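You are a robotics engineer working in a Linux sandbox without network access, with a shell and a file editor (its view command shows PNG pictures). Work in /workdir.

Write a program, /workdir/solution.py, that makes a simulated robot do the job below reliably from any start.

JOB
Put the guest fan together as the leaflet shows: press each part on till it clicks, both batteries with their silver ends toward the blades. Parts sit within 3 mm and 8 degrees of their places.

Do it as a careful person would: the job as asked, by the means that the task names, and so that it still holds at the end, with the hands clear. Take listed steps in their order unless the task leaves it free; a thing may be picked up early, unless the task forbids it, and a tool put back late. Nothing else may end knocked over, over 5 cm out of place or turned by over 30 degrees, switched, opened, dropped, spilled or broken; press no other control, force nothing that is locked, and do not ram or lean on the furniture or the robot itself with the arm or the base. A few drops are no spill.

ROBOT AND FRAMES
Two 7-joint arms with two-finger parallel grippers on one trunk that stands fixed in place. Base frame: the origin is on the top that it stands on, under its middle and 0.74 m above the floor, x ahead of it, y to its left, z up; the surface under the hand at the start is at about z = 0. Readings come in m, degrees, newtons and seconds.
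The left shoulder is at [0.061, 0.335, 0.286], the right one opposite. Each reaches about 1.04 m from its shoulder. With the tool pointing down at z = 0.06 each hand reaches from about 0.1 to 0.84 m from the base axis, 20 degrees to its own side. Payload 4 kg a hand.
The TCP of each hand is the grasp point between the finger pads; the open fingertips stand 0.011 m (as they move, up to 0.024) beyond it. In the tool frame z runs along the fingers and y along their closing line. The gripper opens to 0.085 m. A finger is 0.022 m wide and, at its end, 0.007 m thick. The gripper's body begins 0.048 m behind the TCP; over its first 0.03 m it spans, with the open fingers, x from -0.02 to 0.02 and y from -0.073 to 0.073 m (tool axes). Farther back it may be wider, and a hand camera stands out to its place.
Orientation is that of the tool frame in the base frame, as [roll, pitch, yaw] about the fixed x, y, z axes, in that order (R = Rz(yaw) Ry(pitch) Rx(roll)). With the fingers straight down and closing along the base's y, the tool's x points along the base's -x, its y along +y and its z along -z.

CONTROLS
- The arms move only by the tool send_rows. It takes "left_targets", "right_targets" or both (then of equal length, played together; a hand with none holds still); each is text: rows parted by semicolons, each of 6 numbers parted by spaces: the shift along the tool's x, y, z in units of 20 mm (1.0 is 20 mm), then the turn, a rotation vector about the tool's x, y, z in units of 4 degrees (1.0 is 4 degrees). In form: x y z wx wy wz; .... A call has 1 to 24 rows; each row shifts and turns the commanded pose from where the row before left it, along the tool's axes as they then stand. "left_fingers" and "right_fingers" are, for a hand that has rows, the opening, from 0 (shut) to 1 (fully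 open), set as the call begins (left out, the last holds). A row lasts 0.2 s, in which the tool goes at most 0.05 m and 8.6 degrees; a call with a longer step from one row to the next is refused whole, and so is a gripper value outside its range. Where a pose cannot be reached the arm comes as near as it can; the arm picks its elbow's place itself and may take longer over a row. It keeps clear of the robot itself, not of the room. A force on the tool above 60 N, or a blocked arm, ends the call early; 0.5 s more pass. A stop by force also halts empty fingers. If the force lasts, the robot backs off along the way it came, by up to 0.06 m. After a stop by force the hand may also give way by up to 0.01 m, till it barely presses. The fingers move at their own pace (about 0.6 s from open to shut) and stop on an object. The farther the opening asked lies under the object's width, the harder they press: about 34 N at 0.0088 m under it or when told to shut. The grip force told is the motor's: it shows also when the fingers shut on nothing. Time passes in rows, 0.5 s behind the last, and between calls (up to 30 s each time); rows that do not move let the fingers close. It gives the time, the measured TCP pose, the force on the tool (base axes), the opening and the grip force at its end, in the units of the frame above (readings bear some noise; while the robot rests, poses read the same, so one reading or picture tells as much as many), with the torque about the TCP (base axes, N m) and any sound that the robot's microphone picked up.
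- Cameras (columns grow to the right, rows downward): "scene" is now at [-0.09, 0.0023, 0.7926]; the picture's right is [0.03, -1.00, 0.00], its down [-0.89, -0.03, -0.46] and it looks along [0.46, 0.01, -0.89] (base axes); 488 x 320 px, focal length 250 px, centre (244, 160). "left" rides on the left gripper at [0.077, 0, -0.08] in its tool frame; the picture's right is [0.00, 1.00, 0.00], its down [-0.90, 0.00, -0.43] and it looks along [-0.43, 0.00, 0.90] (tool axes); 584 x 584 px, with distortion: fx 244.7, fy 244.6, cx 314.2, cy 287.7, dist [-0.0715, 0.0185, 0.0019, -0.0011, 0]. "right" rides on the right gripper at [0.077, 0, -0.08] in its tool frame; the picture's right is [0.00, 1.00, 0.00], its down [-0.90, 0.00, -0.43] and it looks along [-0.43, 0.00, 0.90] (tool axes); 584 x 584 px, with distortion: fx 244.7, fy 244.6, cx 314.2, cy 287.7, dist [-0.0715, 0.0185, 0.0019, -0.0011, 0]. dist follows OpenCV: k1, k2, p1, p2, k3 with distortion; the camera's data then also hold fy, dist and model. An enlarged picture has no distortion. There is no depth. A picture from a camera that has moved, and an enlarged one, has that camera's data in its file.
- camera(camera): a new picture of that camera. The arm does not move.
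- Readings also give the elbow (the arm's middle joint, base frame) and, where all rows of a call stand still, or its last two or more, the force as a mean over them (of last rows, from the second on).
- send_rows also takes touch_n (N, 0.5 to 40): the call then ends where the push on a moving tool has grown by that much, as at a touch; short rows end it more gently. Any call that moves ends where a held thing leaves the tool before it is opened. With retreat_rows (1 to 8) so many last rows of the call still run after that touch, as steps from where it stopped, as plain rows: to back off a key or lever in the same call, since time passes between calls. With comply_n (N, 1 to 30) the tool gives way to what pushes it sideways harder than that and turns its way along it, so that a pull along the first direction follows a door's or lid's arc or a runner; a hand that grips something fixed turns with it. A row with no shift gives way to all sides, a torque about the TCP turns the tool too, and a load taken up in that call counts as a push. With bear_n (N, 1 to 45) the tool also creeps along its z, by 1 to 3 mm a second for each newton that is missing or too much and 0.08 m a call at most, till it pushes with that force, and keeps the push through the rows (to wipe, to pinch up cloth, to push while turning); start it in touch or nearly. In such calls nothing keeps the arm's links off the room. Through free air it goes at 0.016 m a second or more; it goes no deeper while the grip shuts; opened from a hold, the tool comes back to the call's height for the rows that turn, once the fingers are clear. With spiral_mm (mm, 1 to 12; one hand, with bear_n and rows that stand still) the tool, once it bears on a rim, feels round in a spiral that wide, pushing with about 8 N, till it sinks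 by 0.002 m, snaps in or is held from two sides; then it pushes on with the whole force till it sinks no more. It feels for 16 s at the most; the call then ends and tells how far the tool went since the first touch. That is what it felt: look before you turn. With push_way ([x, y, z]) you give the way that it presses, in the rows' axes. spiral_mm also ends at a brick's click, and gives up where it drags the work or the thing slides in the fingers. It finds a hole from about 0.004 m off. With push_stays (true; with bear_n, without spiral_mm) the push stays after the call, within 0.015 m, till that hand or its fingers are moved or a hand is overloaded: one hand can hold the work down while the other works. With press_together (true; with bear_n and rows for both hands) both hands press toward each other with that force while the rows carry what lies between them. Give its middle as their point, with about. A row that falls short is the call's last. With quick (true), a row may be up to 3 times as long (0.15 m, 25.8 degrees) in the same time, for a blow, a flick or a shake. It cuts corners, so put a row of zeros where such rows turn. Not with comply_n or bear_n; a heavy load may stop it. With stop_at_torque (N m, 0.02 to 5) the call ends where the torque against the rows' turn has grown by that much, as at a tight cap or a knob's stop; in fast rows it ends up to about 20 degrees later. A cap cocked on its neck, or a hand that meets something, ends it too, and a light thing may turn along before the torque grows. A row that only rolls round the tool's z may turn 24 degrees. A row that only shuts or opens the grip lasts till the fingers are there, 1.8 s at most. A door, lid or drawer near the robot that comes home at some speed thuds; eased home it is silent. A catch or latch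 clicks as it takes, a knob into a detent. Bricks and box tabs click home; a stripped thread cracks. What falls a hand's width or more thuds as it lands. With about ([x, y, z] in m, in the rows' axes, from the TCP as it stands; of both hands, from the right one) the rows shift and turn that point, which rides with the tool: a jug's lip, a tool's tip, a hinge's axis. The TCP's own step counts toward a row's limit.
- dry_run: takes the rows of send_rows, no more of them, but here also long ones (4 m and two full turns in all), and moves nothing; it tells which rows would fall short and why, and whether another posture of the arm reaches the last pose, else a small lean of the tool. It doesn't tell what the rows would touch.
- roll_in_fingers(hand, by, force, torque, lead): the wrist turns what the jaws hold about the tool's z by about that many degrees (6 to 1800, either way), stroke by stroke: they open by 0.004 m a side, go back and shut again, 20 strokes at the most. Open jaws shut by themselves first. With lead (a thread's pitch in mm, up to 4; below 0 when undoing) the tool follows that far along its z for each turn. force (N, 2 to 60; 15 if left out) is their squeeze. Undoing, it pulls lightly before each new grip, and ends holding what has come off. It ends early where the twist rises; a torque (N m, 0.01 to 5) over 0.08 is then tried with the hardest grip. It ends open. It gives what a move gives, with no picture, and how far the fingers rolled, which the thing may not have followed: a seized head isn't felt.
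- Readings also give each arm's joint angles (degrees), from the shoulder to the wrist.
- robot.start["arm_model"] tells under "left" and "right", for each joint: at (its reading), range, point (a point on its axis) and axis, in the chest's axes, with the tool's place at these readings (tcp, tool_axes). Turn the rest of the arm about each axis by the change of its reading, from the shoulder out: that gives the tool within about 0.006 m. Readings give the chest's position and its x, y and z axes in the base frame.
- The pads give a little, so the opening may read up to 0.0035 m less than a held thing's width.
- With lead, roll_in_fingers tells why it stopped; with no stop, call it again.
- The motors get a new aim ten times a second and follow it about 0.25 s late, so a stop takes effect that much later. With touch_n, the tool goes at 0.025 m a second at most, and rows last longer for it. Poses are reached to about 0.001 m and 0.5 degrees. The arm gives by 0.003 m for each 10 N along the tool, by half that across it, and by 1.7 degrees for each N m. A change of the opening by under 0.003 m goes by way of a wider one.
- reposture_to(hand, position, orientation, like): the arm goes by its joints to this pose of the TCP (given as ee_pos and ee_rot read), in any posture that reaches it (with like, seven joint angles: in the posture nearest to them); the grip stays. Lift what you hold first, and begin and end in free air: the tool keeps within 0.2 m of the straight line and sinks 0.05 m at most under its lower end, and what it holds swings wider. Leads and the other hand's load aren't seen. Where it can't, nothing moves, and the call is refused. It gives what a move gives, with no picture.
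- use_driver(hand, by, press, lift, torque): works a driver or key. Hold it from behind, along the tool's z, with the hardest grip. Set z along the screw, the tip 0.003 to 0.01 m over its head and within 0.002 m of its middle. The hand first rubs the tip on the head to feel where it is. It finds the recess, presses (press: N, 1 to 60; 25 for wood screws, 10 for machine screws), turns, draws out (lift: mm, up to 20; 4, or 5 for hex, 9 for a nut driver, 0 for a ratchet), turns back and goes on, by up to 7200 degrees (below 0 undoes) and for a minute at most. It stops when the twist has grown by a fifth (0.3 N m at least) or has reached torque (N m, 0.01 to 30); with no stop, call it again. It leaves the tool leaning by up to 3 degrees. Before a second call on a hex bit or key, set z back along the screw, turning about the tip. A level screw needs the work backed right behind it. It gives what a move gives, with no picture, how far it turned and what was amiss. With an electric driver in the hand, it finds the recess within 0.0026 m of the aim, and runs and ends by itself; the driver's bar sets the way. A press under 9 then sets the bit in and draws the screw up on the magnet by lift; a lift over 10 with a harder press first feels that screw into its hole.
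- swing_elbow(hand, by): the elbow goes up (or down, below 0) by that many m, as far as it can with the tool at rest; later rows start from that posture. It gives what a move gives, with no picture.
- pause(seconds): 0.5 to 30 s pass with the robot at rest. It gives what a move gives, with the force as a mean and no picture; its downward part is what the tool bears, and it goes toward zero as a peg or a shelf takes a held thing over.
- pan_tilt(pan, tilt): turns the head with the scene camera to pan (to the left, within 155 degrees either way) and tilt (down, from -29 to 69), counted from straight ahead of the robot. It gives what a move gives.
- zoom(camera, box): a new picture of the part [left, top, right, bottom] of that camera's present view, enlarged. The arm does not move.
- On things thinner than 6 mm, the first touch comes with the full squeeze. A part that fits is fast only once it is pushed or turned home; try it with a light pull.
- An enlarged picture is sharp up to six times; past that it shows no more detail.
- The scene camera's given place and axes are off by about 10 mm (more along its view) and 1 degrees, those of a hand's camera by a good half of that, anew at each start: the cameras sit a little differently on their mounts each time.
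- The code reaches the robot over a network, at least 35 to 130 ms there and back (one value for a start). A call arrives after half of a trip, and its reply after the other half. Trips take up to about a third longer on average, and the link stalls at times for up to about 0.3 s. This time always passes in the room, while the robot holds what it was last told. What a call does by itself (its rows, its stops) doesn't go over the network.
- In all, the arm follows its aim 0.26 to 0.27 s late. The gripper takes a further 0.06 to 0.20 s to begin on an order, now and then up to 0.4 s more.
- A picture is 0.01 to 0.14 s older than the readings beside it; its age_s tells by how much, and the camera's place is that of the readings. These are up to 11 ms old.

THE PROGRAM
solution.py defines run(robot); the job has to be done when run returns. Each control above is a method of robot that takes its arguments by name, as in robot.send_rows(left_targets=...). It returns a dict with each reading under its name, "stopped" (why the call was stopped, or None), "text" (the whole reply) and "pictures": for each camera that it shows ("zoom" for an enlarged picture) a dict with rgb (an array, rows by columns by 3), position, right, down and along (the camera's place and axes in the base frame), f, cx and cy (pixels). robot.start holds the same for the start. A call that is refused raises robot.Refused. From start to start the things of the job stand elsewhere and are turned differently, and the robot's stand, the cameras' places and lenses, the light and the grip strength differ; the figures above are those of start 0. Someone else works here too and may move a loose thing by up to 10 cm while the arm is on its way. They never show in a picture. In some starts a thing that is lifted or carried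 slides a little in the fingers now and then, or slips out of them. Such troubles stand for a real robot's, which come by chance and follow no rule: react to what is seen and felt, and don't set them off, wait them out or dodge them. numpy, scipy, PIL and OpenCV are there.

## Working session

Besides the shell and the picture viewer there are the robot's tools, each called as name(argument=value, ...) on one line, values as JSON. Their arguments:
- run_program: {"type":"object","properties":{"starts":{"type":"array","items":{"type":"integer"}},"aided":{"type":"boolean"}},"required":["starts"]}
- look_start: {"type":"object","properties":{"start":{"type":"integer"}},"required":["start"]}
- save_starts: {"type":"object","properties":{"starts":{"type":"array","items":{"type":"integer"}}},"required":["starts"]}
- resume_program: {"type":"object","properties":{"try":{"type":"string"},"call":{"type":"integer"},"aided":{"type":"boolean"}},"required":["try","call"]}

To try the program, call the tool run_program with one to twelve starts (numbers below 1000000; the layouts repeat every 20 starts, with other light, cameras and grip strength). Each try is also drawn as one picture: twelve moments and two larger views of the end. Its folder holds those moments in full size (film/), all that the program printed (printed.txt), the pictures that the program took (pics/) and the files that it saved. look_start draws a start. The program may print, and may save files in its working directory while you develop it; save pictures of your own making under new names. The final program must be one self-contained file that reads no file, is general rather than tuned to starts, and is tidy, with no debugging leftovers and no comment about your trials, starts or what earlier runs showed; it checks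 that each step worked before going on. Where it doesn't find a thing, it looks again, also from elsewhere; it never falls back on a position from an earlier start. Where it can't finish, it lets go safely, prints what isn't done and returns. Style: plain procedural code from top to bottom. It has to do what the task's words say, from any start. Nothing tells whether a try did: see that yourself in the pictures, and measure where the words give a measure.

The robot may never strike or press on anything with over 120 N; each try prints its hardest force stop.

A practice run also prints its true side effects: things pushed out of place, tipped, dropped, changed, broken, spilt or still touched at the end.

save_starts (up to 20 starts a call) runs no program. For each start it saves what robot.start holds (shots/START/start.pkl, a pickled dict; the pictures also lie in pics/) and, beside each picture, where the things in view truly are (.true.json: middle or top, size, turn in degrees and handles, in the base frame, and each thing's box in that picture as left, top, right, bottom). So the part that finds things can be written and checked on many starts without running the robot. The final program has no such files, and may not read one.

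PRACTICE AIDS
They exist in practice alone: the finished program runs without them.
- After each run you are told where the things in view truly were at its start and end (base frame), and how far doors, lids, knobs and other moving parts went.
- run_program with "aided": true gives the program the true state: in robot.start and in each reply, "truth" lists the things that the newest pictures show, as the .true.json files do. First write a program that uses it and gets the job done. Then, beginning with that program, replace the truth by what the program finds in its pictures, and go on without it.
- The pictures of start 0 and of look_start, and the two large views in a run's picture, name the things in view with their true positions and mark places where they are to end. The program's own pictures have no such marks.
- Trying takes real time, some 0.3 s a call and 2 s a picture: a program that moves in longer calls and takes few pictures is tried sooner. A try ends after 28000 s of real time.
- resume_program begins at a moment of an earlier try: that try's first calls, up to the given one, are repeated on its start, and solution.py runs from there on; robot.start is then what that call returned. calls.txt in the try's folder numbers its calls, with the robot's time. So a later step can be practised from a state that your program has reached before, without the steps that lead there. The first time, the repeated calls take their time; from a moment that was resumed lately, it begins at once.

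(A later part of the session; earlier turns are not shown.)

```bash
cd /workdir; ls; wc -l src/*.py; cat mk.sh; cat final.py
```

```text
ba.py
ba2.py
ba3.py
base.py
base2.py
batv.py
bst.py
cal0.pkl
devutil.py
endv.py
fall.py
final.py
final_v1.py
fitbody.py
fitbody2.py
fitdim.py
gaps.py
gaps2.py
geo1.py
geo2.py
geo3.py
geo4.py
lay.py
lg.py
m.png
m2.png
mk.sh
mont.py
mos.py
pics
pst.py
reach.py
runs
shots
solution.py
src
src_v1
src_v2
src_v3
src_v4
start0
tbody.py
tfall.py
theld.py
tpart.py
tsv.py
tsv2.py
tsv3.py
tsv4.py
tv.py
    78 src/aid.py
    26 src/dev.py
    47 src/dev2.py
   363 src/p1.py
    70 src/p2.py
   307 src/p3.py
   239 src/p3a.py
    66 src/p3b.py
   123 src/p3c.py
   113 src/p3d.py
   149 src/p3e.py
   536 src/p4.py
   104 src/x1.py
    32 src/x10.py
     7 src/x11.py
    44 src/x12.py
    22 src/x13.py
    26 src/x14.py
    20 src/x15.py
   101 src/x2.py
    87 src/x3.py
    19 src/x4.py
    19 src/x5.py
    11 src/x6.py
    14 src/x7.py
    17 src/x8.py
    77 src/x9.py
  2717 total
#!/bin/bash
cd /workdir
cat src/p1.py src/p2.py src/p3.py src/p3a.py src/p3c.py src/p3e.py src/p3b.py src/p3d.py src/p4.py src/dev.py src/dev2.py > solution.py
(cd /tmp && PYTHONPATH=/workdir:$PYTHONPATH PYTHONDONTWRITEBYTECODE=1 python -c "import solution")
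import re,subprocess,sys,os
s="".join(open('/workdir/src/%s.py'%n).read() for n in "p1 p2 p3 p3a p3c p3e p3b p3d p4".split())
s=re.sub(r'(?m)^ *(if .*: )?(note|log|log_fit|log_found|log_held|log_survey|trace)\(.*\)\n','',s)
s=re.sub(r',\n +name=\(kind, yaw, lean, shift, width\)\)',')',s)
s=re.sub(r',\n +name=\(kind, "tipped".*\)\)\n',')\n',s)
assert not re.search(r'[^.\w](note|log_\w+|trace|diary)\(|[^.]\blog\(|"name"|name=',s), re.search(r'[^.\w](note|log_\w+|trace|diary)\(|[^.]\blog\(|"name"|name=',s)
open('/workdir/solution.py','w').write(s)
subprocess.run([sys.executable,'-c','import solution'],cwd='/tmp',env=dict(os.environ,PYTHONPATH='/workdir:'+os.environ.get('PYTHONPATH',''),PYTHONDONTWRITEBYTECODE='1'),check=True)
print(len(s.splitlines()),'lines')
```

```bash
cd /workdir; cat src/p4.py
```

```text
# ---------------------------------------------------------------- keeping clear of things

def obstacles(but=None, but_kind=None):
    """Points along the upper edges of all that stands on the table."""
    things = [(thing["kind"], thing["pose"]) for thing in state["things"] if thing is not but and thing["kind"] != but_kind]
    things += [("body", state["body"])] + [(STEPS[step][0], seat_of(step)) for step in range(state["step"])]
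    return np.concatenate([placed(pose, FOOTPRINTS[kind]) for kind, pose in things])


def near(points, position, distance):
    return points[np.linalg.norm(points[:, :2] - position[:2], axis=1) < distance]


def finger_gap(tool, opening, points, width=0.0):
    """How near the fingers come to these points while they close from this opening to that width."""
    x, y, z = placed(inverse(tool), points).T
    above = fingertip(opening) - z
    outer = opening / 2 + np.interp(above, [0.002, 0.006, 0.02, 0.07], [0.007, 0.012, 0.014, 0.05])
    return float(np.max([abs(x) - FINGER_HALF_WIDTH, abs(y) - outer, width / 2 - abs(y), -above], axis=0).min(initial=1.0))


def lowest_corner(tool, opening):
    """The height of the lowest corner of the fingers."""
    corners = [[a * FINGER_HALF_WIDTH, b * (opening / 2 + 0.007), fingertip(opening)] for a in (1, -1) for b in (1, -1)]
    return float(placed(tool, corners)[:, 2].min())


def hand_gap(tool, points):
    """How near the gripper's body and its camera come to the table or to these points."""
    middles, radii = placed(tool, HAND_BALLS[2:, :3]), HAND_BALLS[2:, 3]
    distances = np.linalg.norm(middles[:, None] - points, axis=2).min(1, initial=1.0)
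    return float((np.minimum(distances, middles[:, 2] - TRAY_FLOOR) - radii).min())


def tallest_under(tool, points):
    """The height of the tallest of these points under the held part; 0 if there is none."""
    length, radius = PARTS[state["held"]["kind"]]["plan"]
    position, axes = chain(tool, state["held"]["in_hand"])
    x, y, _ = ((points - position) @ turn("z", heading(axes[:, 0]))).T
    return float(points[np.hypot(np.maximum(abs(x) - length, 0), y) < radius + 0.007, 2].max(initial=0.0))


def exposure(poses, points):
    """The length of a route with the held part. Stretches over other things, where it could not fall softly, count sixfold."""
    return sum(apart(before, pose) * (1 + 5 * (tallest_under(pose, points) > 0)) for before, pose in zip(poses, poses[1:]))


def clear_route(hand, start, goal):
    """A route for the held part that leads round the other things where that is easy."""
    points, widest = obstacles(), max(0.38, abs(start[0][1]), abs(goal[0][1])) + 0.01
    routes = [route(hand, start, goal, bow) for bow in (0, 0.035, -0.035, 0.07, -0.07, 0.12, -0.12)]
    routes = routes[:1] + [poses for poses in routes[1:] if max(abs(p[1]) for p, _ in poses) < widest]
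    return min(routes, key=lambda poses: exposure([start] + poses, points) + 0.05 * max(strain(hand, pose) for pose in poses))


def skim_height(start, goal):
    """The lowest that the held part's foot may be on the straight way between these poses of the tool."""
    held, points, poses = state["held"], obstacles(), between(start, goal, 14)
    height = max(tallest_under(pose, points) for pose in poses) + 0.007
    while height < CARRY_HEIGHT and min(finger_gap(raised(pose, height - chain(pose, held["in_hand"])[0][2]), held["grip"]["width"], points)
                                        for pose in poses) < 0.005:
        height += 0.003
    return min(height, CARRY_HEIGHT)


# ---------------------------------------------------------------- choosing grips

def make_grip(kind, yaw, lean, shift, slack, width=None):
    """A way to hold a part: the tool's pose in the part's frame, and the opening to come down with."""
    part = PARTS[kind]
    width = width or part["width"]
    R = tool_axes(yaw, lean)
    low_corner = FINGER_HALF_WIDTH * abs(R[2, 0]) - shift * R[2, 0]
    tips = max(part["tip"], part["least"] + low_corner) * UP + shift * R[:, 0]
    cost = (lean / 20) ** 2 + (abs(shift) / 0.004) ** 2 * (kind != "switch cap") + (0.014 - slack) / 0.006
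    return dict(pose=(tips - fingertip(width) * R[:, 2], R), width=width, opening=width + slack, cost=cost,
                name=(kind, yaw, lean, shift, width))


def grips_for(kind):
    leans = {"cover": (-12, 0, 12, 25, 38), "battery": (-10, 0, 10)}.get(kind, (-15, -8, 0, 8, 15, 22))
    shifts = {"switch cap": (-0.0042, 0.0042, 0.006), "cover": (0,), "battery": (0,)}.get(kind, (-0.003, 0, 0.003))
    return [make_grip(kind, yaw, lean, shift, slack) for yaw in ((0, 180) if kind == "battery" else (0,))
            for lean in leans for shift in shifts for slack in (0.012, 0.005)]


def spare_grips_for(kind):
    """Grips that do for moving a part to a better place, though not for fitting it."""
    if kind == "battery":
        across = [make_grip(kind, yaw, 0, shift, 0.005) for yaw in (0, 180) for shift in (-0.01, 0.01)]
        return across + [make_grip(kind, yaw, lean, shift, 0.012, width=0.051)
                         for yaw in (90, -90) for lean in (-15, 0, 15, 25) for shift in (-0.005, 0, 0.005)]
    if kind == "cover":
        return [make_grip(kind, 0, lean, shift, 0.008) for lean in (-10, 0, 10) for shift in (-0.02, 0.02)]
    return []


def tipped_grips_for(kind):
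    """Grips round the middle of a part that has tipped over."""
    part = PARTS[kind]
    if kind == "cover":
        ways = [(turn("x", roll) @ tool_axes(0, lean), 0.0175) for roll in (90, -90) for lean in (-15, 0, 15)]
        holds = [(0, -0.004, 0.0), (0, -0.001, 0.5)]
    else:
        ways = [(tool_axes(0, lean), part["width"]) for lean in range(-180, 180, 10)]
        holds = [(shift, depth, 400 * (0.005 - depth) + 150 * abs(shift)) for shift in (0, 0.004, -0.004, 0.007, -0.007) for depth in (0.002, 0.0035, 0.005)]
    middle = min(part["height"] / 2, 0.009) * UP
    return [dict(pose=(middle + R @ [shift, 0, depth - fingertip(width)], R), width=width, opening=width + slack, cost=cost + (0.014 - slack) / 0.006,
                 name=(kind, "tipped", R[:, 2].round(2), shift, depth))
            for R, width in ways for shift, depth, cost in holds for slack in (0.012, 0.005)]


def overturning_grips():
    """Leaning grips near one end of a cover that lies on its back, for tipping it over its other end."""
    on_back = (0.0175 * UP, turn("x", 180))
    grips = [(make_grip("cover", 0, lean, 0, slack), np.sign(lean), cost + (0.014 - slack) / 0.006)
             for lean, cost in ((48, 0), (40, 1), (-36, 6)) for slack in (0.012, 0.005)]
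    return [dict(grip, pose=chain(on_back, (grip["pose"][0] + [0.04 * end, 0, 0], grip["pose"][1])), end=end, cost=cost)
            for grip, end, cost in grips]


def gripping(kind, pose, grip):
    """The tool's pose for this grip on a part at this pose. The pads stay upright where the part leans only slightly."""
    position, axes = chain(pose, grip["pose"])
    if abs(axes[2, 1]) > 0.25:
        return position, axes
    levelling = Rotation.align_vectors([axes[:, 1] * [1, 1, 0]], [axes[:, 1]])[0].as_matrix()
    middle = middle_of(kind, pose)
    return middle + levelling @ (position - middle) + abs(axes[2, 1]) * grip["width"] / 2 * UP, levelling @ axes


def most_upright(kind, grip):
    """The most upright pose in which a part held thus can be let go, relative to a place on the table."""
    if "end" in grip:
        far_end, R = np.array([-0.062 * grip["end"], 0, 0]), turn("y", -76 * grip["end"])
        return 0.0, (far_end - R @ far_end, R)
    turns = [turn("x", roll) @ tool_axes(0, lean) for roll in ((0, 50, -50) if kind == "cover" else (0,)) for lean in range(-50, 51, 10)]
    choices = []
    for R in [grip["pose"][1]] + turns:
        part = chain((np.zeros(3), R), inverse(grip["pose"]))
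        lift = -min(lowest_of(kind, part), lowest_corner((np.zeros(3), R), grip["width"]))
        if hand_gap((lift * UP, R), np.zeros((0, 3))) > 0:
            choices.append((tilt_of(part) / 10 + 600 * (lowest_of(kind, part) + lift), (np.array([0, 0, part[0][2] + lift]), part[1])))
    return min(choices, key=lambda choice: choice[0])


def best_rescue(thing):
    """The cost, hand, grip and turn for picking up a part that leans, lies on something or has tipped over."""
    kind, pose = thing["kind"], thing["pose"]
    tipped = tilt_of(pose) > 40
    if tipped and kind in ("rotor", "guard"):
        return np.inf, None, None, None
    points = near(obstacles(but=thing), pose[0], 0.2)
    close, floor = near(points, pose[0], 0.075), max(floor_at(pose[0]), lowest_of(kind, pose))
    spins = PARTS[kind]["spins"]
    choices = [(np.inf, None, None, None)]
    grips = tipped_grips_for(kind) if tipped else grips_for(kind) + spare_grips_for(kind)
    for grip in overturning_grips() if kind == "cover" and tilt_of(pose) > 135 else grips:
        tools = [(spin, gripping(kind, spun(pose, spin), grip)) for spin in spins]
        tools = [(spin, tool) for spin, tool in tools if tool[1][2, 2] < -0.65 and abs(tool[1][2, 1]) < (0.2 if tipped else 0.55)
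                 and lowest_corner(tool, grip["opening"]) > floor + 0.0012 and hand_gap(tool, points) > 0]
        left_over = most_upright(kind, grip)[0] if tools else 0
        for spin, tool in tools:
            crowding = max(0.0, 0.003 - finger_gap(tool, grip["opening"], close, grip["width"]))
            cost = grip["cost"] + left_over + 30 * chain(spun(pose, spin), grip["pose"])[1][2, 1] ** 2 + min(25.0, (crowding / 0.001) ** 2)
            choices += [(cost + max(strain(hand, tool), strain(hand, raised(tool, 0.065))) + 6 * failures(hand, tool), hand, grip, spin) for hand in HANDS]
    return min(choices, key=lambda choice: choice[0])


def slot_height(grip, spin):
    """How far above its seat the switch cap is when the fingers are about to meet the guard or the cover."""
    edges = np.array([[-0.0087, 0, 0.0222], [-0.011, 0, 0.0254], [0.009, 0, 0.018]])
    pose = chain((np.zeros(3), turn("z", spin)), grip["pose"])
    for height in np.arange(0.005, 0.03, 0.0005):
        if finger_gap(raised(pose, height), grip["opening"], edges) > 0.001:
            break
    return height


def failures(hand, tool):
    """How often this hand has failed in about this pose during the present step."""
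    return sum(hand == other and np.linalg.norm(tool[0] - bad[0]) < 0.03 and np.trace(tool[1].T @ bad[1]) > 2.85
               for other, bad in state["failed"])


def easiest_spin(hand, pose, grip, spins, points=None):
    """The cost and the turn with which the hand best holds a part at this pose."""
    choices = []
    for spin in spins:
        tool = chain(spun(pose, spin), grip["pose"])
        cost = max(strain(hand, tool), strain(hand, raised(tool, 0.065)))
        if points is not None and cost < 30:
            cost += min(12.0, (max(0.0, 0.004 - finger_gap(tool, grip["opening"], points)) / 0.0016) ** 2)
            cost += 6 * failures(hand, tool)
        choices.append((cost, spin))
    return min(choices)


def easiest_seating(hand, grip, step):
    kind = STEPS[step][0]
    if kind != "switch cap":
        return easiest_spin(hand, seat_of(step), grip, PARTS[kind]["spins"])
    return min((easiest_spin(hand, seat_of(step), grip, [spin])[0] + (slot_height(grip, spin) / 0.008) ** 3, spin)
               for spin in (0, 180))


def best_pick(thing, grips, step=None):
    """The cost, hand, grip and turn for picking a thing up; with a step, for fitting it too."""
    points = near(obstacles(but=thing), thing["pose"][0], 0.075)
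    choices = []
    for hand in HANDS:
        for grip in grips:
            cost, spin = easiest_spin(hand, thing["pose"], grip, PARTS[thing["kind"]]["spins"], points)
            if step is not None and cost < 30:
                cost += easiest_seating(hand, grip, step)[0]
            choices.append((cost + grip["cost"] + 0.4 * state["parked"][hand], hand, grip, spin))
    return min(choices, key=lambda choice: choice[0])


def free_spots(kind, close_to):
    """Places on the bare table or on a tray with room for this part, the nearest and most central first."""
    points, room = obstacles(), sum(PARTS[kind]["plan"]) + 0.025
    spots = [np.array([x, y, 0.0]) for x in np.arange(0.16, 0.47, 0.02) for y in np.arange(-0.36, 0.37, 0.02)]
    if state["leaflet"] is not None:
        spots = [spot for spot in spots if placed(inverse(state["leaflet"]), spot)[0] < -room - 0.03]
    spots = [spot + floor_at(spot) * UP for spot in spots if not len(near(points, spot, room))]
    return sorted(spots, key=lambda spot: np.linalg.norm((spot - close_to)[:2]) + 3 * max(0.0, abs(spot[1]) - 0.16))


def stopovers(hand):
    """Poses to set the held part down at, the best first: near by, and easy to fit from."""
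    held, here, points = state["held"], held_pose(hand)[0], obstacles()
    kind, lying = held["kind"], most_upright(held["kind"], held["grip"])[1]
    upright, best = [grip for grip in grips_for(kind) if grip["cost"] < 0.4], []
    for spot in free_spots(kind, here)[:60:8]:
        choices = []
        for spin in range(0, 360, 30):
            pose = chain((spot, turn("z", spin)), lying)
            tool = tool_for(pose)
            cost = max(strain(hand, tool), strain(hand, raised(tool, 0.065))) + 5 * np.linalg.norm(spot - here)
            cost += 20 * (hand_gap(tool, points) < 0.02 * ("end" in held["grip"]) or finger_gap(tool, held["grip"]["opening"], points) < 0.005)
            if len(PARTS[kind]["spins"]) < 3 and cost < 10:
                cost += min(10.0, best_pick(dict(kind=kind, pose=(spot, turn("z", spin))), upright, held["step"])[0]) - 10
            choices.append((cost, pose))
        cost, pose = min(choices, key=lambda choice: choice[0])
        way = route(hand, raised(state["aim"][hand], 0.03), raised(tool_for(pose), CARRY_HEIGHT))
        best.append((cost + min(10.0, max(strain(hand, tool) for tool in way) / 3), pose))
    return [pose for cost, pose in sorted(best, key=lambda choice: choice[0]) if cost < 20]


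# ---------------------------------------------------------------- handling parts

def holding(hand):
    held = state["held"]
    return held is not None and reading(hand, "finger_force") > 8 and reading(hand, "gripper_width") > min(0.008, held["grip"]["width"] / 2)


def tool_for(part_pose):
    """The tool's pose that has the held part at this pose."""
    return chain(part_pose, inverse(state["held"]["in_hand"]))


def held_pose(hand):
    return chain(measured(hand), state["held"]["in_hand"])


def push(hand):
    return reading(hand, "wrist_force")[2]


def pick_up(hand, thing, grip, spin):
    kind, pose, pictures = thing["kind"], thing["pose"], []
    tool = gripping(kind, spun(pose, spin), grip)
    state["last_place"] = pose[0]
    travel(hand, drawn_back(tool, 0.085), opening=grip["opening"], rest=2)
    if lies_well(kind, pose):
        pictures.append(look(hand, kind, pose, 0.025))
        pose = measure_part(kind, pose, pictures[0])
        tool = gripping(kind, spun(pose, spin), grip)
    clear = placed(pose, SHAPES[kind]["points"])[:, 2].max() + 0.008 - lowest_corner(tool, grip["opening"])
    move(hand, [drawn_back(tool, clear)], step=0.02, rest=2)
    pictures.append(look(hand, kind, pose, 0.006))
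    thing["pose"] = confirm_part(kind, pose, pictures)
    pose = spun(thing["pose"], spin)
    tool = gripping(kind, pose, grip)
    state["failed"].append((hand, tool))
    move(hand, [drawn_back(tool, clear)], step=0.01)
    if follow(hand, [tool], step=0.003, touch_n=4):
        short = measured(hand)[0][2] - tool[0][2]
        if short > 0.002:
            raise Trouble("a finger came down on something beside the %s" % kind)
        tool = raised(tool, max(0.0, short) + 0.001)
        move(hand, [tool])
    settle(hand, tool, within=0.0005, tries=5)
    set_fingers(hand, 0.0)
    found, nominal = chain(inverse(measured(hand)), pose), inverse(grip["pose"])
    lean = np.degrees(Rotation.from_matrix(found[1] @ nominal[1].T).as_rotvec()[1])
    in_hand = (np.array([found[0][0], nominal[0][1], found[0][2]]), turn("y", lean) @ nominal[1])
    state["held"] = dict(kind=kind, step=state["step"], hand=hand, grip=grip, spin=spin, in_hand=in_hand, as_gripped=in_hand)
    state["things"] = [other for other in state["things"] if other is not thing]
    check_held(hand)
    state["failed"].pop()
    move(hand, [raised(state["aim"][hand], CARRY_HEIGHT - min(pose[0][2], lowest_of(kind, pose)))], step=0.012)


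def carry(hand, part_pose):
    """Bring the held part over this pose."""
    kind = state["held"]["kind"]
    goal = tool_for(raised(part_pose, CARRY_HEIGHT - lowest_of(kind, part_pose)))
    lift_to(hand, max(goal[0][2], measured(hand)[0][2] + CARRY_HEIGHT - lowest_of(kind, held_pose(hand))) - 0.002)
    travel(hand, goal)
    if not holding(hand):
        raise Trouble("the %s is no longer held" % kind)


def let_go(hand):
    """Take the load off the fingers, open them a little and draw them up."""
    if push(hand) > 3:
        follow(hand, [raised(state["aim"][hand], min(0.008, (push(hand) - 2) / 3000))])
    set_fingers(hand, state["held"]["grip"]["width"] + 0.008)
    state["held"] = None
    move(hand, [drawn_back(state["aim"][hand], 0.03)], step=0.008)
    lift_to(hand, 0.11)


def lay_flat(hand):
    """Lower the cover, which stands on its far end, so that it swivels between the pads till it almost lies flat."""
    tool, part, pads = state["aim"][hand], held_pose(hand), np.array([0, 0, 0.016])
    far_end = placed(part, [-0.062 * state["held"]["grip"]["end"], 0, 0])
    tipping = np.radians(tilt_of(part) - 8) * unit(np.cross(part[1][:, 2], UP))
    righting = np.arccos(-tool[1][2, 2]) * unit(np.cross(UP, tool[1][:, 2]))
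    poses = []
    for share in np.linspace(0, 1, 13)[1:]:
        R = Rotation.from_rotvec(np.interp(share, [0.3, 1], [0, 1]) * righting).as_matrix() @ tool[1]
        poses.append((far_end + Rotation.from_rotvec(share * tipping).apply(placed(tool, pads) - far_end) - R @ pads, R))
    follow(hand, poses, step=0.01, touch_n=20)


def set_down(hand):
    """Stand the held part on a free place of the table or of a tray, as upright as the grip allows."""
    kind = state["held"]["kind"]
    for pose in stopovers(hand)[:4]:
        state["last_place"] = pose[0]
        carry(hand, pose)
        if not follow(hand, [tool_for(raised(pose, 0.01))], step=0.005, touch_n=3):
            follow(hand, [tool_for(raised(pose, -0.008))], step=0.0015, touch_n=3)
        position, axes = held_pose(hand)
        if position[2] < pose[0][2] + 0.007:
            if "end" in state["held"]["grip"]:
                lay_flat(hand)
            let_go(hand)
            state["things"].append(dict(kind=kind, pose=(np.r_[position[:2], floor_at(position)], turn("z", heading(axes[:, 0])))))
            return
    raise Trouble("there is no free place for the %s" % kind)


def line_up(hand, step, spin, height):
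    """Bring the held part this high over its seat, looking at the fan and at the part on the way."""
    lift_to(hand, measured(hand)[0][2] + CARRY_HEIGHT - held_pose(hand)[0][2] - 0.002)
    measure_body(hand, tool_for(raised(spun(seat_of(step), spin), CARRY_HEIGHT - STEPS[step][2])))
    check_held(hand)
    seat, here = spun(seat_of(step), spin), state["aim"][hand]
    low = max(height + seat[0][2], skim_height(here, tool_for(seat)))
    note("skim", round(low * 1e3), (placed(inverse(state["body"]), held_pose(hand)[0]) * 1e3).round())
    move(hand, [raised(here, low - held_pose(hand)[0][2])], step=0.012)
    move(hand, [tool_for(raised(seat, low - seat[0][2]))], step=0.015)
    move(hand, [tool_for(raised(seat, height))], step=0.005, touch_n=5, rest=2)
    return seat


def hold_at(hand, part_pose):
    """Look at the held part once more and bring it exactly to this pose."""
    check_held(hand)
    move(hand, [tool_for(part_pose)], step=0.005)
    settle(hand, tool_for(part_pose))


def press(hand, force, above_seat):
    """Push down till it clicks. above_seat() tells how far the part still has to go. Returns whether it clicked."""
    follow(hand, [raised(state["aim"][hand], -above_seat() - 0.001)], step=0.001, touch_n=min(9, force / 2))
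    for _ in range(30):
        trace(hand, above_seat())
        if clicked() and push(hand) > 6 or push(hand) > (force if above_seat() < 0.0065 else 8) or above_seat() < -0.005:
            break
        follow(hand, [raised(state["aim"][hand], -0.001)], rest=1)
    return clicked()


def press_on(hand, step):
    """Press the held part home and let go of it."""
    kind, _, seat_height = STEPS[step]
    height = PARTS[kind]["entry"] + 0.005 - seat_height
    for nudges in (NUDGES[:3], NUDGES):
        spin = easiest_seating(hand, state["held"]["grip"], step)[1]
        seat = line_up(hand, step, spin, height)
        for along, across, twist in nudges:
            hold_at(hand, chain(seat_of(step), (np.array([along, across, height]), turn("z", spin + twist))))
            before = state["aim"][hand]
            if press(hand, FORCES[kind], lambda: held_pose(hand)[0][2] - seat[0][2]):
                let_go(hand)
                return
            move(hand, [before], step=0.004, rest=2)
    raise Trouble("the %s does not click" % kind)


def set_on_stem(hand, step):
    """The fingers do not fit between guard and cover, so the switch cap is first set loosely on its stem."""
    grip = state["held"]["grip"]
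    spin = easiest_seating(hand, grip, step)[1]
    seat = line_up(hand, step, spin, slot_height(grip, spin) + 0.007)
    hold_at(hand, raised(seat, slot_height(grip, spin) + 0.007))
    lowest = tool_for(raised(seat, slot_height(grip, wrap(heading(seat[1][:, 0]) - heading(state["body"][1][:, 0])))))
    follow(hand, [lowest], step=0.001, touch_n=2.5)
    lowest = raised(lowest, max(0.0, measured(hand)[0][2] - lowest[0][2]))
    if settle(hand, lowest, within=0.00035, tries=28) > 0.001:
        raise Trouble("the switch cap does not come over its stem")
    let_go(hand)


def best_poke(step):
    """The cost, the hand and its pose relative to the seat for pressing the switch cap with a corner of the shut fingers."""
    choices = []
    for yaw, lean, along in ((180, 36, -0.0003), (180, 31, -0.0016), (0, -33, -0.001), (0, 51, 0.0006)):
        for roll in (-15, 0, 15):
            R = turn("x", roll) @ tool_axes(yaw, lean)
            corner = R @ [-np.sign(lean) * FINGER_HALF_WIDTH, 0, fingertip(0.0)]
            touch = (np.array([along, 0, PARTS["switch cap"]["height"]]) - corner, R)
            tool = chain(seat_of(step), touch)
            for hand in HANDS:
                cost = max(strain(hand, tool), strain(hand, raised(tool, 0.07))) + 0.4 * state["parked"][hand]
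                choices.append((cost + abs(roll) / 8 + (lean < 0) + 200 * abs(along) + 6 * failures(hand, tool), hand, touch))
    return min(choices, key=lambda choice: choice[0])


def poke_home(step):
    """Press the switch cap home where it stands on its stem."""
    cost, hand, touch = best_poke(step)
    note("poke", round(cost, 1), hand, touch[1][:, 2].round(2))
    state["failed"].append((hand, chain(seat_of(step), touch)))
    for shift in (0.0, 0.0008, -0.0008):
        set_fingers(hand, 0.0)
        measure_body(hand, raised(chain(seat_of(step), touch), 0.07))
        move(hand, [raised(chain(seat_of(step), touch), 0.07)])
        move(hand, [raised(chain(seat_of(step), touch), 0.016)], step=0.005, touch_n=5)
        tool = chain(seat_of(step), (touch[0] + [shift, 0, 0], touch[1]))
        move(hand, [raised(tool, 0.012)], step=0.005)
        settle(hand, raised(tool, 0.012))
        home = press(hand, FORCES["switch cap"], lambda: measured(hand)[0][2] - tool[0][2])
        move(hand, [raised(state["aim"][hand], 0.025)], step=0.008)
        move(hand, [raised(tool, 0.07)], step=0.02)
        if home:
            return
    raise Trouble("the switch cap does not click")


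def fit_part(step, careful):
    """One try at a step of the leaflet. It ends with a click, or with the part moved to a better place."""
    kind = STEPS[step][0]
    candidates = [thing for thing in state["things"] if thing["kind"] == kind and lies_well(kind, thing["pose"])]
    if careful or not candidates:
        thing = search_for(kind)
        candidates = [thing] if thing else [other for other in state["things"] if other["kind"] == kind]
    if not candidates:
        raise Trouble("the %s is nowhere to be seen" % kind)
    thing = candidates[0]
    if kind == "switch cap" and apart(thing["pose"], seat_of(step)) < 0.005 and tilt_of(thing["pose"]) < 30:
        poke_home(step)
        return
    if lies_well(kind, thing["pose"]):
        picks = [(best_pick(thing, grips_for(kind), step), thing) for thing in candidates]
        (cost, hand, grip, spin), thing = min(picks, key=lambda pick: pick[0][0])
        spare = best_pick(thing, grips_for(kind) + spare_grips_for(kind)) if cost > 8 else [np.inf]
        stopover = spare[0] + 5 < cost
    else:
        spare, stopover = best_rescue(thing), True
    if stopover:
        cost, hand, grip, spin = spare
    if cost > 4 or stopover: note("plan", kind, round(cost, 1), hand, grip and grip["name"][1:], spin, "stopover" * bool(stopover))
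    if cost > 45:
        state["mistaken"].append((kind, thing["pose"][0]))
        raise Trouble("there is no way to grip the %s" % kind)
    pick_up(hand, thing, grip, spin)
    if stopover:
        set_down(hand)
    elif kind == "switch cap":
        set_on_stem(hand, step)
        if not clicked():
            poke_home(step)
    else:
        press_on(hand, step)


def make_safe():
    """Set down what is held, open the hands and take them up."""
    held = state["held"]
    if held and held["step"] == state["step"] and holding(held["hand"]):
        set_down(held["hand"])
    if state["held"]:
        state["last_place"] = held_pose(held["hand"])[0]
        let_go(held["hand"])
    for hand in HANDS:
        if state["aim"][hand][0][2] < 0.08:
            follow(hand, [drawn_back(state["aim"][hand], 0.012)], step=0.005)
            set_fingers(hand, reading(hand, "gripper_width") + 0.012 * (reading(hand, "gripper_width") > 0.005))
        park(hand)


def run(robot):
    state.update(robot=robot, reading=robot.start, heard=[], parked=dict.fromkeys(HANDS, False), leaflet=None, body=None,
                 things=[], hints={}, held=None, failed=[], mistaken=[], last_place=np.zeros(3), step=0, mounts={})
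    state["aim"] = {hand: measured(hand) for hand in HANDS}
    lost_track, tries = True, 0
    while state["step"] < len(STEPS) and tries < 15:
        tries += 1
        try:
            if lost_track:
                make_safe()
                survey()
            fit_part(state["step"], careful=tries > 1)
            lost_track = False
        except (Trouble, robot.Refused) as trouble:
            print("Trying again:", trouble)
            lost_track = True
        if clicked():
            state.update(step=state["step"] + 1, heard=[], failed=[], mistaken=[])
            tries = 0
    for _ in range(3):
        try:
            make_safe()
            break
        except (Trouble, robot.Refused) as trouble:
            print("While taking the hands away:", trouble)
    left_over = [kind for kind, _, _ in STEPS[state["step"]:]]
    print("Not fitted: " + ", ".join(left_over) if left_over else "The fan is put together.")
```

```bash
cd /workdir; cat src/p1.py
```

```text
"""Put the guest fan together: motor, rotor, rotor cap, guard, two batteries, cover, switch cap.

Lengths are in metres, angles in degrees. A pose is a pair (position, rotation matrix).
A part's pose is that of the middle of its foot. The fan body's pose is that of the middle of
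its head, with x along the handle.
"""
import cv2
import numpy as np
from scipy.optimize import least_squares
from scipy.spatial import ConvexHull
from scipy.spatial.transform import Rotation

UP = np.array([0.0, 0.0, 1.0])
HANDS = ("left", "right")
SIDE = {"left": 1, "right": -1}
SHOULDER = {"left": np.array([0.061, 0.335, 0.286]), "right": np.array([0.061, -0.335, 0.286])}
UPPER_ARM, FOREARM, HAND_LENGTH = 0.421, 0.314, 0.31
FULL_OPENING, FINGER_HALF_WIDTH = 0.085, 0.011
# Balls (x, y, z, radius) in the tool frame that hold the gripper, its cameras and the wrist.
HAND_BALLS = np.array([[0, 0.012, 0.012, 0.013], [0, -0.012, 0.012, 0.013], [0, 0.04, -0.04, 0.025],
                       [0, -0.04, -0.04, 0.025], [0.083, 0, -0.093, 0.03], [0.055, 0.03, -0.16, 0.025],
                       [0.055, -0.03, -0.16, 0.025], [0, 0, -0.1, 0.045], [0, 0, -0.2, 0.047], [0, 0, -0.3, 0.06]])
# The robot's own upright posts (x, y, radius, top): the arms' feet and the head's pole.
POSTS = [(0.061, 0.335, 0.055, 0.34), (0.061, -0.335, 0.055, 0.34), (0.03, 0.0, 0.05, 0.03), (-0.02, 0.0, 0.04, 0.9)]
LEAFLET_HALF_WIDTH, LEAFLET_TOP, LEAFLET_LEAN = 0.21, 0.265, 27.0
TRAY_HALF, TRAY_FLOOR, TRAY_RIM = np.array([0.14, 0.12]), 0.005, 0.012
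CARRY_HEIGHT = 0.064

# width: across the grip; tip: height of the fingertips above the foot; least: the lowest that a corner of a
# leaning finger may come; entry: height of the foot when it first meets the fan; spins: turns that leave it alike;
# plan: seen from above, it lies within the second figure of a line that reaches the first figure along x.
ANY_TURN = tuple(range(0, 360, 15))
PARTS = {
    "motor": dict(width=0.024, tip=0.0095, least=0.009, height=0.030, entry=0.012, spins=ANY_TURN, plan=(0, 0.012)),
    "rotor": dict(width=0.0238, tip=0.0085, least=0.008, height=0.022, entry=0.035, spins=ANY_TURN, plan=(0, 0.044)),
    "rotor cap": dict(width=0.021, tip=0.0025, least=0.0018, height=0.011, entry=0.043, spins=ANY_TURN, plan=(0, 0.0105)),
    "guard": dict(width=0.035, tip=0.020, least=0.019, height=0.033, entry=0.027, spins=ANY_TURN, plan=(0, 0.056)),
    "battery": dict(width=0.014, tip=0.003, least=0.0018, height=0.014, entry=0.024, spins=(0,), plan=(0.019, 0.008)),
    "cover": dict(width=0.029, tip=0.006, least=0.003, height=0.018, entry=0.027, spins=(0, 180), plan=(0.048, 0.017)),
    "switch cap": dict(width=0.014, tip=0.0056, least=0.002, height=0.012, entry=0.020, spins=ANY_TURN, plan=(0, 0.007)),
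}
# The hardest that a part is pressed, in N. The cover clicks easily and would twist in the fingers under more.
FORCES = dict.fromkeys(PARTS, 18) | {"cover": 12, "switch cap": 28}
# Where a part catches on an edge, it is tried again this far along and across the handle, and turned by this much.
NUDGES = [(0, 0, 0), (-0.0006, 0.0008, 0), (0.0006, -0.0008, 0), (-0.001, 0, 0.7), (0.001, 0, -0.7), (0, 0.0015, 0), (0, -0.0015, 0)]
COLOURS = {"rotor": "teal", "battery": "blue", "switch cap": "orange"}
# The leaflet's steps: the part, and where its foot belongs along the handle and in height.
STEPS = [("motor", 0.0, 0.0045), ("rotor", 0.0, 0.021), ("rotor cap", 0.0, 0.038), ("guard", 0.0, 0.021),
         ("battery", 0.10605, 0.012), ("battery", 0.16305, 0.012), ("cover", 0.1343, 0.012), ("switch cap", 0.064, 0.012)]
CROSSES = np.array([[0.08875, 0.00165, 0.0123], [0.14575, 0.00165, 0.0123]])

state = {}


class Trouble(Exception):
    """A step did not go as planned and has to be begun again."""


# ---------------------------------------------------------------- geometry

def unit(v):
    return v / max(np.linalg.norm(v), 1e-12)


def wrap(angle):
    return (angle + 180.0) % 360.0 - 180.0


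def turn(axis, angle):
    """The rotation about the axis "x", "y" or "z"."""
    i = "xyz".index(axis)
    j, k = (i + 1) % 3, (i + 2) % 3
    R = np.eye(3)
    R[j, j] = R[k, k] = np.cos(np.radians(angle))
    R[k, j] = np.sin(np.radians(angle))
    R[j, k] = -R[k, j]
    return R


def heading(v):
    return float(np.degrees(np.arctan2(v[1], v[0])))


def towards(angle):
    return np.array([np.cos(np.radians(angle)), np.sin(np.radians(angle)), 0.0])


def placed(pose, points):
    """Points given in the frame of this pose, in the frame that the pose is given in."""
    return pose[0] + np.asarray(points, float) @ pose[1].T


def chain(outer, inner):
    return placed(outer, inner[0]), outer[1] @ inner[1]


def inverse(pose):
    return -pose[1].T @ pose[0], pose[1].T


def raised(pose, by):
    return pose[0] + by * UP, pose[1]


def drawn_back(tool, by):
    """The tool's pose moved upwards along the faces of its pads."""
    closing = tool[1][:, 1]
    return tool[0] + by * unit(UP - closing[2] * closing), tool[1]


def apart(one, other):
    """The distance over the table between two poses."""
    return float(np.linalg.norm((one[0] - other[0])[:2]))


def between(start, goal, count):
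    """Poses along the straight line from start to goal, turned like the goal."""
    return [(start[0] + share * (goal[0] - start[0]), goal[1]) for share in np.linspace(0, 1, count + 1)]


def tilt_of(pose):
    return float(np.degrees(np.arccos(np.clip(pose[1][2, 2], -1, 1))))


def spun(pose, angle):
    return pose[0], pose[1] @ turn("z", angle)


def seat_of(step):
    _, along, height = STEPS[step]
    return chain(state["body"], (np.array([along, 0.0, height]), np.eye(3)))


def tool_axes(yaw, lean=0.0):
    """Fingers down, the camera looking towards yaw, the wrist leaning that way by lean."""
    return turn("z", yaw) @ np.diag([-1.0, 1.0, -1.0]) @ turn("y", lean)


def tool_yaw(R):
    return heading(R[:, 1]) - 90.0


def fingertip(width):
    """How far the fingertips stand beyond the TCP at this opening."""
    return float(np.interp(width, [0, 0.015, 0.026, 0.038, 0.051, 0.065, 0.085],
                           [0.0238, 0.0242, 0.0238, 0.0229, 0.0208, 0.0176, 0.011]))


def wrist_from_shoulder(hand, pose):
    return pose[0] - HAND_LENGTH * pose[1][:, 2] - SHOULDER[hand]


def wrist_twist(hand, pose):
    """About the last joint's angle: 0 with the camera on the side away from the shoulder."""
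    return wrap(tool_yaw(pose[1]) + 180.0 - heading(wrist_from_shoulder(hand, pose)))


def upright_posture(hand, pose):
    """Rough joint angles for this pose with the elbow on top."""
    w = wrist_from_shoulder(hand, pose)
    span = min(np.linalg.norm(w), UPPER_ARM + FOREARM - 0.001)
    bend = np.arccos(max(-1.0, (span ** 2 - UPPER_ARM ** 2 - FOREARM ** 2) / (2 * UPPER_ARM * FOREARM)))
    lift = np.arccos(w[2] / np.linalg.norm(w)) - np.arctan2(FOREARM * np.sin(bend), UPPER_ARM + FOREARM * np.cos(bend))
    wrist = (turn("z", heading(w)) @ turn("y", np.degrees(lift + bend))).T @ pose[1]
    rolls = [-heading(w), heading(wrist[:, 2]), heading(wrist[2] * [1, -1, 0])]
    first, fifth, last = (SIDE[hand] * wrap(roll) for roll in rolls)
    return [first, float(np.degrees(lift)), 0.0, float(np.degrees(bend)), fifth, tilt_of((w, wrist)), last]


def leaflet_gap(pose):
    """How far the hand is from the leaflet, whose pose is that of its lower edge, with x into it."""
    if state["leaflet"] is None:
        return 1.0
    x, y, z = placed(chain(inverse(state["leaflet"]), pose), HAND_BALLS[:, :3]).T
    before = z * np.sin(np.radians(LEAFLET_LEAN)) - x * np.cos(np.radians(LEAFLET_LEAN))
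    return float((np.maximum(before, np.maximum(abs(y) - LEAFLET_HALF_WIDTH, z - LEAFLET_TOP)) - HAND_BALLS[:, 3]).min())


def post_gap(pose):
    x, y, z = placed(pose, HAND_BALLS[:, :3]).T
    return float(min((np.maximum(np.hypot(x - px, y - py) - radius, z - top) - HAND_BALLS[:, 3]).min()
                     for px, py, radius, top in POSTS))


def strain(hand, pose):
    """How awkward this pose is for the hand: 0 for an easy one, over 10 for one that it cannot take."""
    span = np.linalg.norm(wrist_from_shoulder(hand, pose))
    twist, (*_, forearm_roll, wrist_bend, wrist_roll) = abs(wrist_twist(hand, pose)), upright_posture(hand, pose)
    excesses = [(0.31 - span) / 0.011, (span - 0.67) / 0.015, (twist - 70) / 60, (twist - 125) / 12,
                (abs(forearm_roll) - 25) / 30, (wrist_bend - 105) / 3, (abs(wrist_roll) - 135) / 12,
                (0.035 - leaflet_gap(pose)) / 0.009, (0.045 - post_gap(pose)) / 0.008]
    return sum(max(0.0, excess) ** 2 for excess in excesses)


# ---------------------------------------------------------------- moving

def call(control, **arguments):
    reply = getattr(state["robot"], control)(**arguments)
    if "left_ee_pos" in reply:
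        state["reading"] = reply
    state["heard"] += [line for line in reply["text"].splitlines() if line.startswith("heard")]
    return reply


def reading(hand, name):
    return state["reading"][hand + "_" + name]


def measured(hand, reply=None):
    reply = reply or state["reading"]
    return np.array(reply[hand + "_ee_pos"], float), Rotation.from_euler("xyz", reply[hand + "_ee_rot"], degrees=True).as_matrix()


def clicked():
    return any("snap" in sound or "click" in sound for sound in state["heard"])


def rows_through(start, poses, step):
    """The rows that lead from start through poses, and the pose that each row ends at."""
    rows, ends = [], []
    p, R = start
    for goal, axes in poses:
        twist = Rotation.from_matrix(R.T @ axes).as_rotvec()
        count = int(max(1, np.ceil(np.linalg.norm(goal - p) / step), np.ceil(np.degrees(np.linalg.norm(twist)) / 8.4)))
        shift, part_turn = (goal - p) / count, Rotation.from_rotvec(twist / count).as_matrix()
        for _ in range(count):
            rows.append(np.r_[R.T @ shift / 0.02, np.degrees(twist) / count / 4])
            p, R = p + shift, R @ part_turn
            ends.append((p, R))
    return rows, ends


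def follow(hand, poses, step=0.04, opening=None, rest=0, again=True, **options):
    """Send the hand through poses. Returns whether a touch ended it; any other stop is trouble."""
    rows, ends = rows_through(state["aim"][hand], poses, step)
    rows, ends = rows + [np.zeros(6)] * rest, ends + ends[-1:] * rest
    if opening is not None:
        options[hand + "_fingers"] = float(np.clip(opening / FULL_OPENING, 0, 1))
    state["parked"][hand], fell_short = False, False
    for first in range(0, len(rows), 24):
        before = state["aim"][hand][0]
        text = "; ".join(" ".join("%.4f" % v for v in row) for row in rows[first:first + 24])
        reply = call("send_rows", **{hand + "_targets": text}, **options)
        p, R = state["aim"][hand] = ends[first:first + 24][-1]
        fell_short |= "out of reach" in reply["text"]
        if reply["stopped"] and "as was asked" in reply["stopped"]:
            way = unit(p - before)
            state["aim"][hand] = measured(hand) if fell_short else (before + way * ((measured(hand)[0] - before) @ way), R)
            return True
        if reply["stopped"]:
            state["aim"][hand] = measured(hand)
            raise Trouble(reply["stopped"])
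    if fell_short:
        state["aim"][hand] = measured(hand)
    return fell_short and again and follow(hand, poses[-1:], step, rest=rest, again=False, **options)


def move(hand, poses, **options):
    """Move through free air; the aim is kept in step with where the hand really goes."""
    if follow(hand, poses, **options):
        raise Trouble("the %s hand touched something on its way" % hand)
    (p, R), (at, axes) = state["aim"][hand], measured(hand)
    off = Rotation.from_matrix(R.T @ axes).as_rotvec()
    state["aim"][hand] = (p + 0.3 * (at - p), R @ Rotation.from_rotvec(0.3 * off).as_matrix())


def set_fingers(hand, opening):
    follow(hand, [state["aim"][hand]], opening=opening, rest=4)


def settle(hand, pose, within=0.0004, tries=10):
    """Nudge the hand till its fingertips really stand where this pose has them. Returns how far off they are."""
    tips = [0, 0, 0.024]
    for attempt in range(tries + 1):
        off = placed(pose, tips) - placed(measured(hand), tips)
        if np.linalg.norm(off * [1, 1, 0.6]) < within * (1 + attempt / 14) or attempt == tries:
            break
        if np.linalg.norm(off) > 0.006 or abs(reading(hand, "wrist_force")[2]) > 6:
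            raise Trouble("the %s hand does not get to its place" % hand)
        follow(hand, [(state["aim"][hand][0] + 0.55 * off, state["aim"][hand][1])])
    return float(np.linalg.norm(off[:2]))


def route(hand, start, goal, bow=0.0):
    """Poses from start to goal, bowed to the left, that do not wind the wrist up and keep off the shoulder and the leaflet."""
    wrists = [wrist_from_shoulder(hand, pose) for pose in (start, goal)]
    swing = wrist_twist(hand, goal) - wrist_twist(hand, start) + wrap(heading(wrists[1]) - heading(wrists[0]))
    rest = Rotation.from_matrix(start[1].T @ turn("z", -swing) @ goal[1]).as_rotvec()
    least_span = min([0.32] + [np.hypot(*wrist[:2]) for wrist in wrists])
    least_gap = min(0.03, leaflet_gap(start), leaflet_gap(goal))
    way = goal[0] - start[0]
    count = int(max(np.hypot(np.linalg.norm(way), 3 * bow) / 0.024, np.hypot(swing, np.degrees(np.linalg.norm(rest))) / 8)) + 1
    poses = []
    for share in np.arange(1, count) / count:
        p = start[0] + share * way + bow * np.sin(np.pi * share) * unit(np.cross(UP, way))
        R = turn("z", share * swing) @ start[1] @ Rotation.from_rotvec(share * rest).as_matrix()
        outwards = wrist_from_shoulder(hand, (p, R)) * [1, 1, 0]
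        p = p + unit(outwards) * max(0.0, least_span - np.linalg.norm(outwards))
        while leaflet_gap((p, R)) < least_gap:
            p = p - 0.004 * state["leaflet"][1][:, 0]
        poses.append((p, R))
    return poses + [goal]


def fly(hand, poses, rest=0, **options):
    """Move through poses leg by leg, and between the legs bring the elbow back on top if it has swung to a side."""
    leg = []
    for number, pose in enumerate(poses, 1):
        leg.append(pose)
        turned = state["aim"][hand][1].T @ pose[1]
        if number < len(poses) and turned[2, 2] > 0.96 and turned[0, 0] > 0.4:
            continue
        move(hand, leg, rest=rest * (number == len(poses)), **options)
        leg, elbow = [], np.array(reading(hand, "elbow"))
        aside = SIDE[hand] * (elbow - SHOULDER[hand]) @ towards(heading(wrist_from_shoulder(hand, pose)) + 90)
        if abs(aside) > 0.16 or aside > 0.05 and SIDE[hand] * elbow[1] > 0.42:
            note("swing", hand, elbow, round(aside, 2))
            call("swing_elbow", hand=hand, by=0.3)
            move(hand, [pose], rest=rest * (number == len(poses)))


def park_pose(hand):
    out = 10.0 * SIDE[hand]
    R = tool_axes(out + 180, 30)
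    return SHOULDER[hand] + 0.28 * towards(out) + 0.49 * UP + HAND_LENGTH * R[:, 2], R


def aloft(hand, pose, height):
    """An easy pose at this height, more or less over the given one."""
    outwards = (pose[0] - SHOULDER[hand]) * [1, 1, 0]
    p = SHOULDER[hand] + unit(outwards) * np.clip(np.linalg.norm(outwards), 0.33, 0.56)
    return np.array([min(p[0], 0.42), p[1], height]), tool_axes(heading(outwards) + 180, 10)


def lift_to(hand, height):
    pose = state["aim"][hand]
    if pose[0][2] < height:
        move(hand, [raised(pose, height - pose[0][2])], step=0.02)


def park(hand):
    """Take the hand out of the way of the other one and of the scene camera."""
    if state["parked"][hand]:
        return
    lift_to(hand, 0.11)
    pose = state["aim"][hand]
    if pose[0][2] < 0.3:
        fly(hand, route(hand, pose, aloft(hand, pose, 0.2)))
    lift_to(hand, 0.38)
    goal = park_pose(hand)
    call("reposture_to", hand=hand, position=goal[0].tolist(), like=upright_posture(hand, goal),
         orientation=Rotation.from_matrix(goal[1]).as_euler("xyz", degrees=True).tolist())
    state["aim"][hand], state["parked"][hand] = measured(hand), True


def travel(hand, goal, **options):
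    """Bring the hand to a pose above the things on the table, with the other hand out of the way."""
    park(HANDS[1 - HANDS.index(hand)])
    start, poses = state["aim"][hand], []
    if state["parked"][hand]:
        poses = route(hand, start, aloft(hand, goal, 0.3))
        start = poses[-1]
    fly(hand, poses + (clear_route if state["held"] else route)(hand, start, goal), **options)
```

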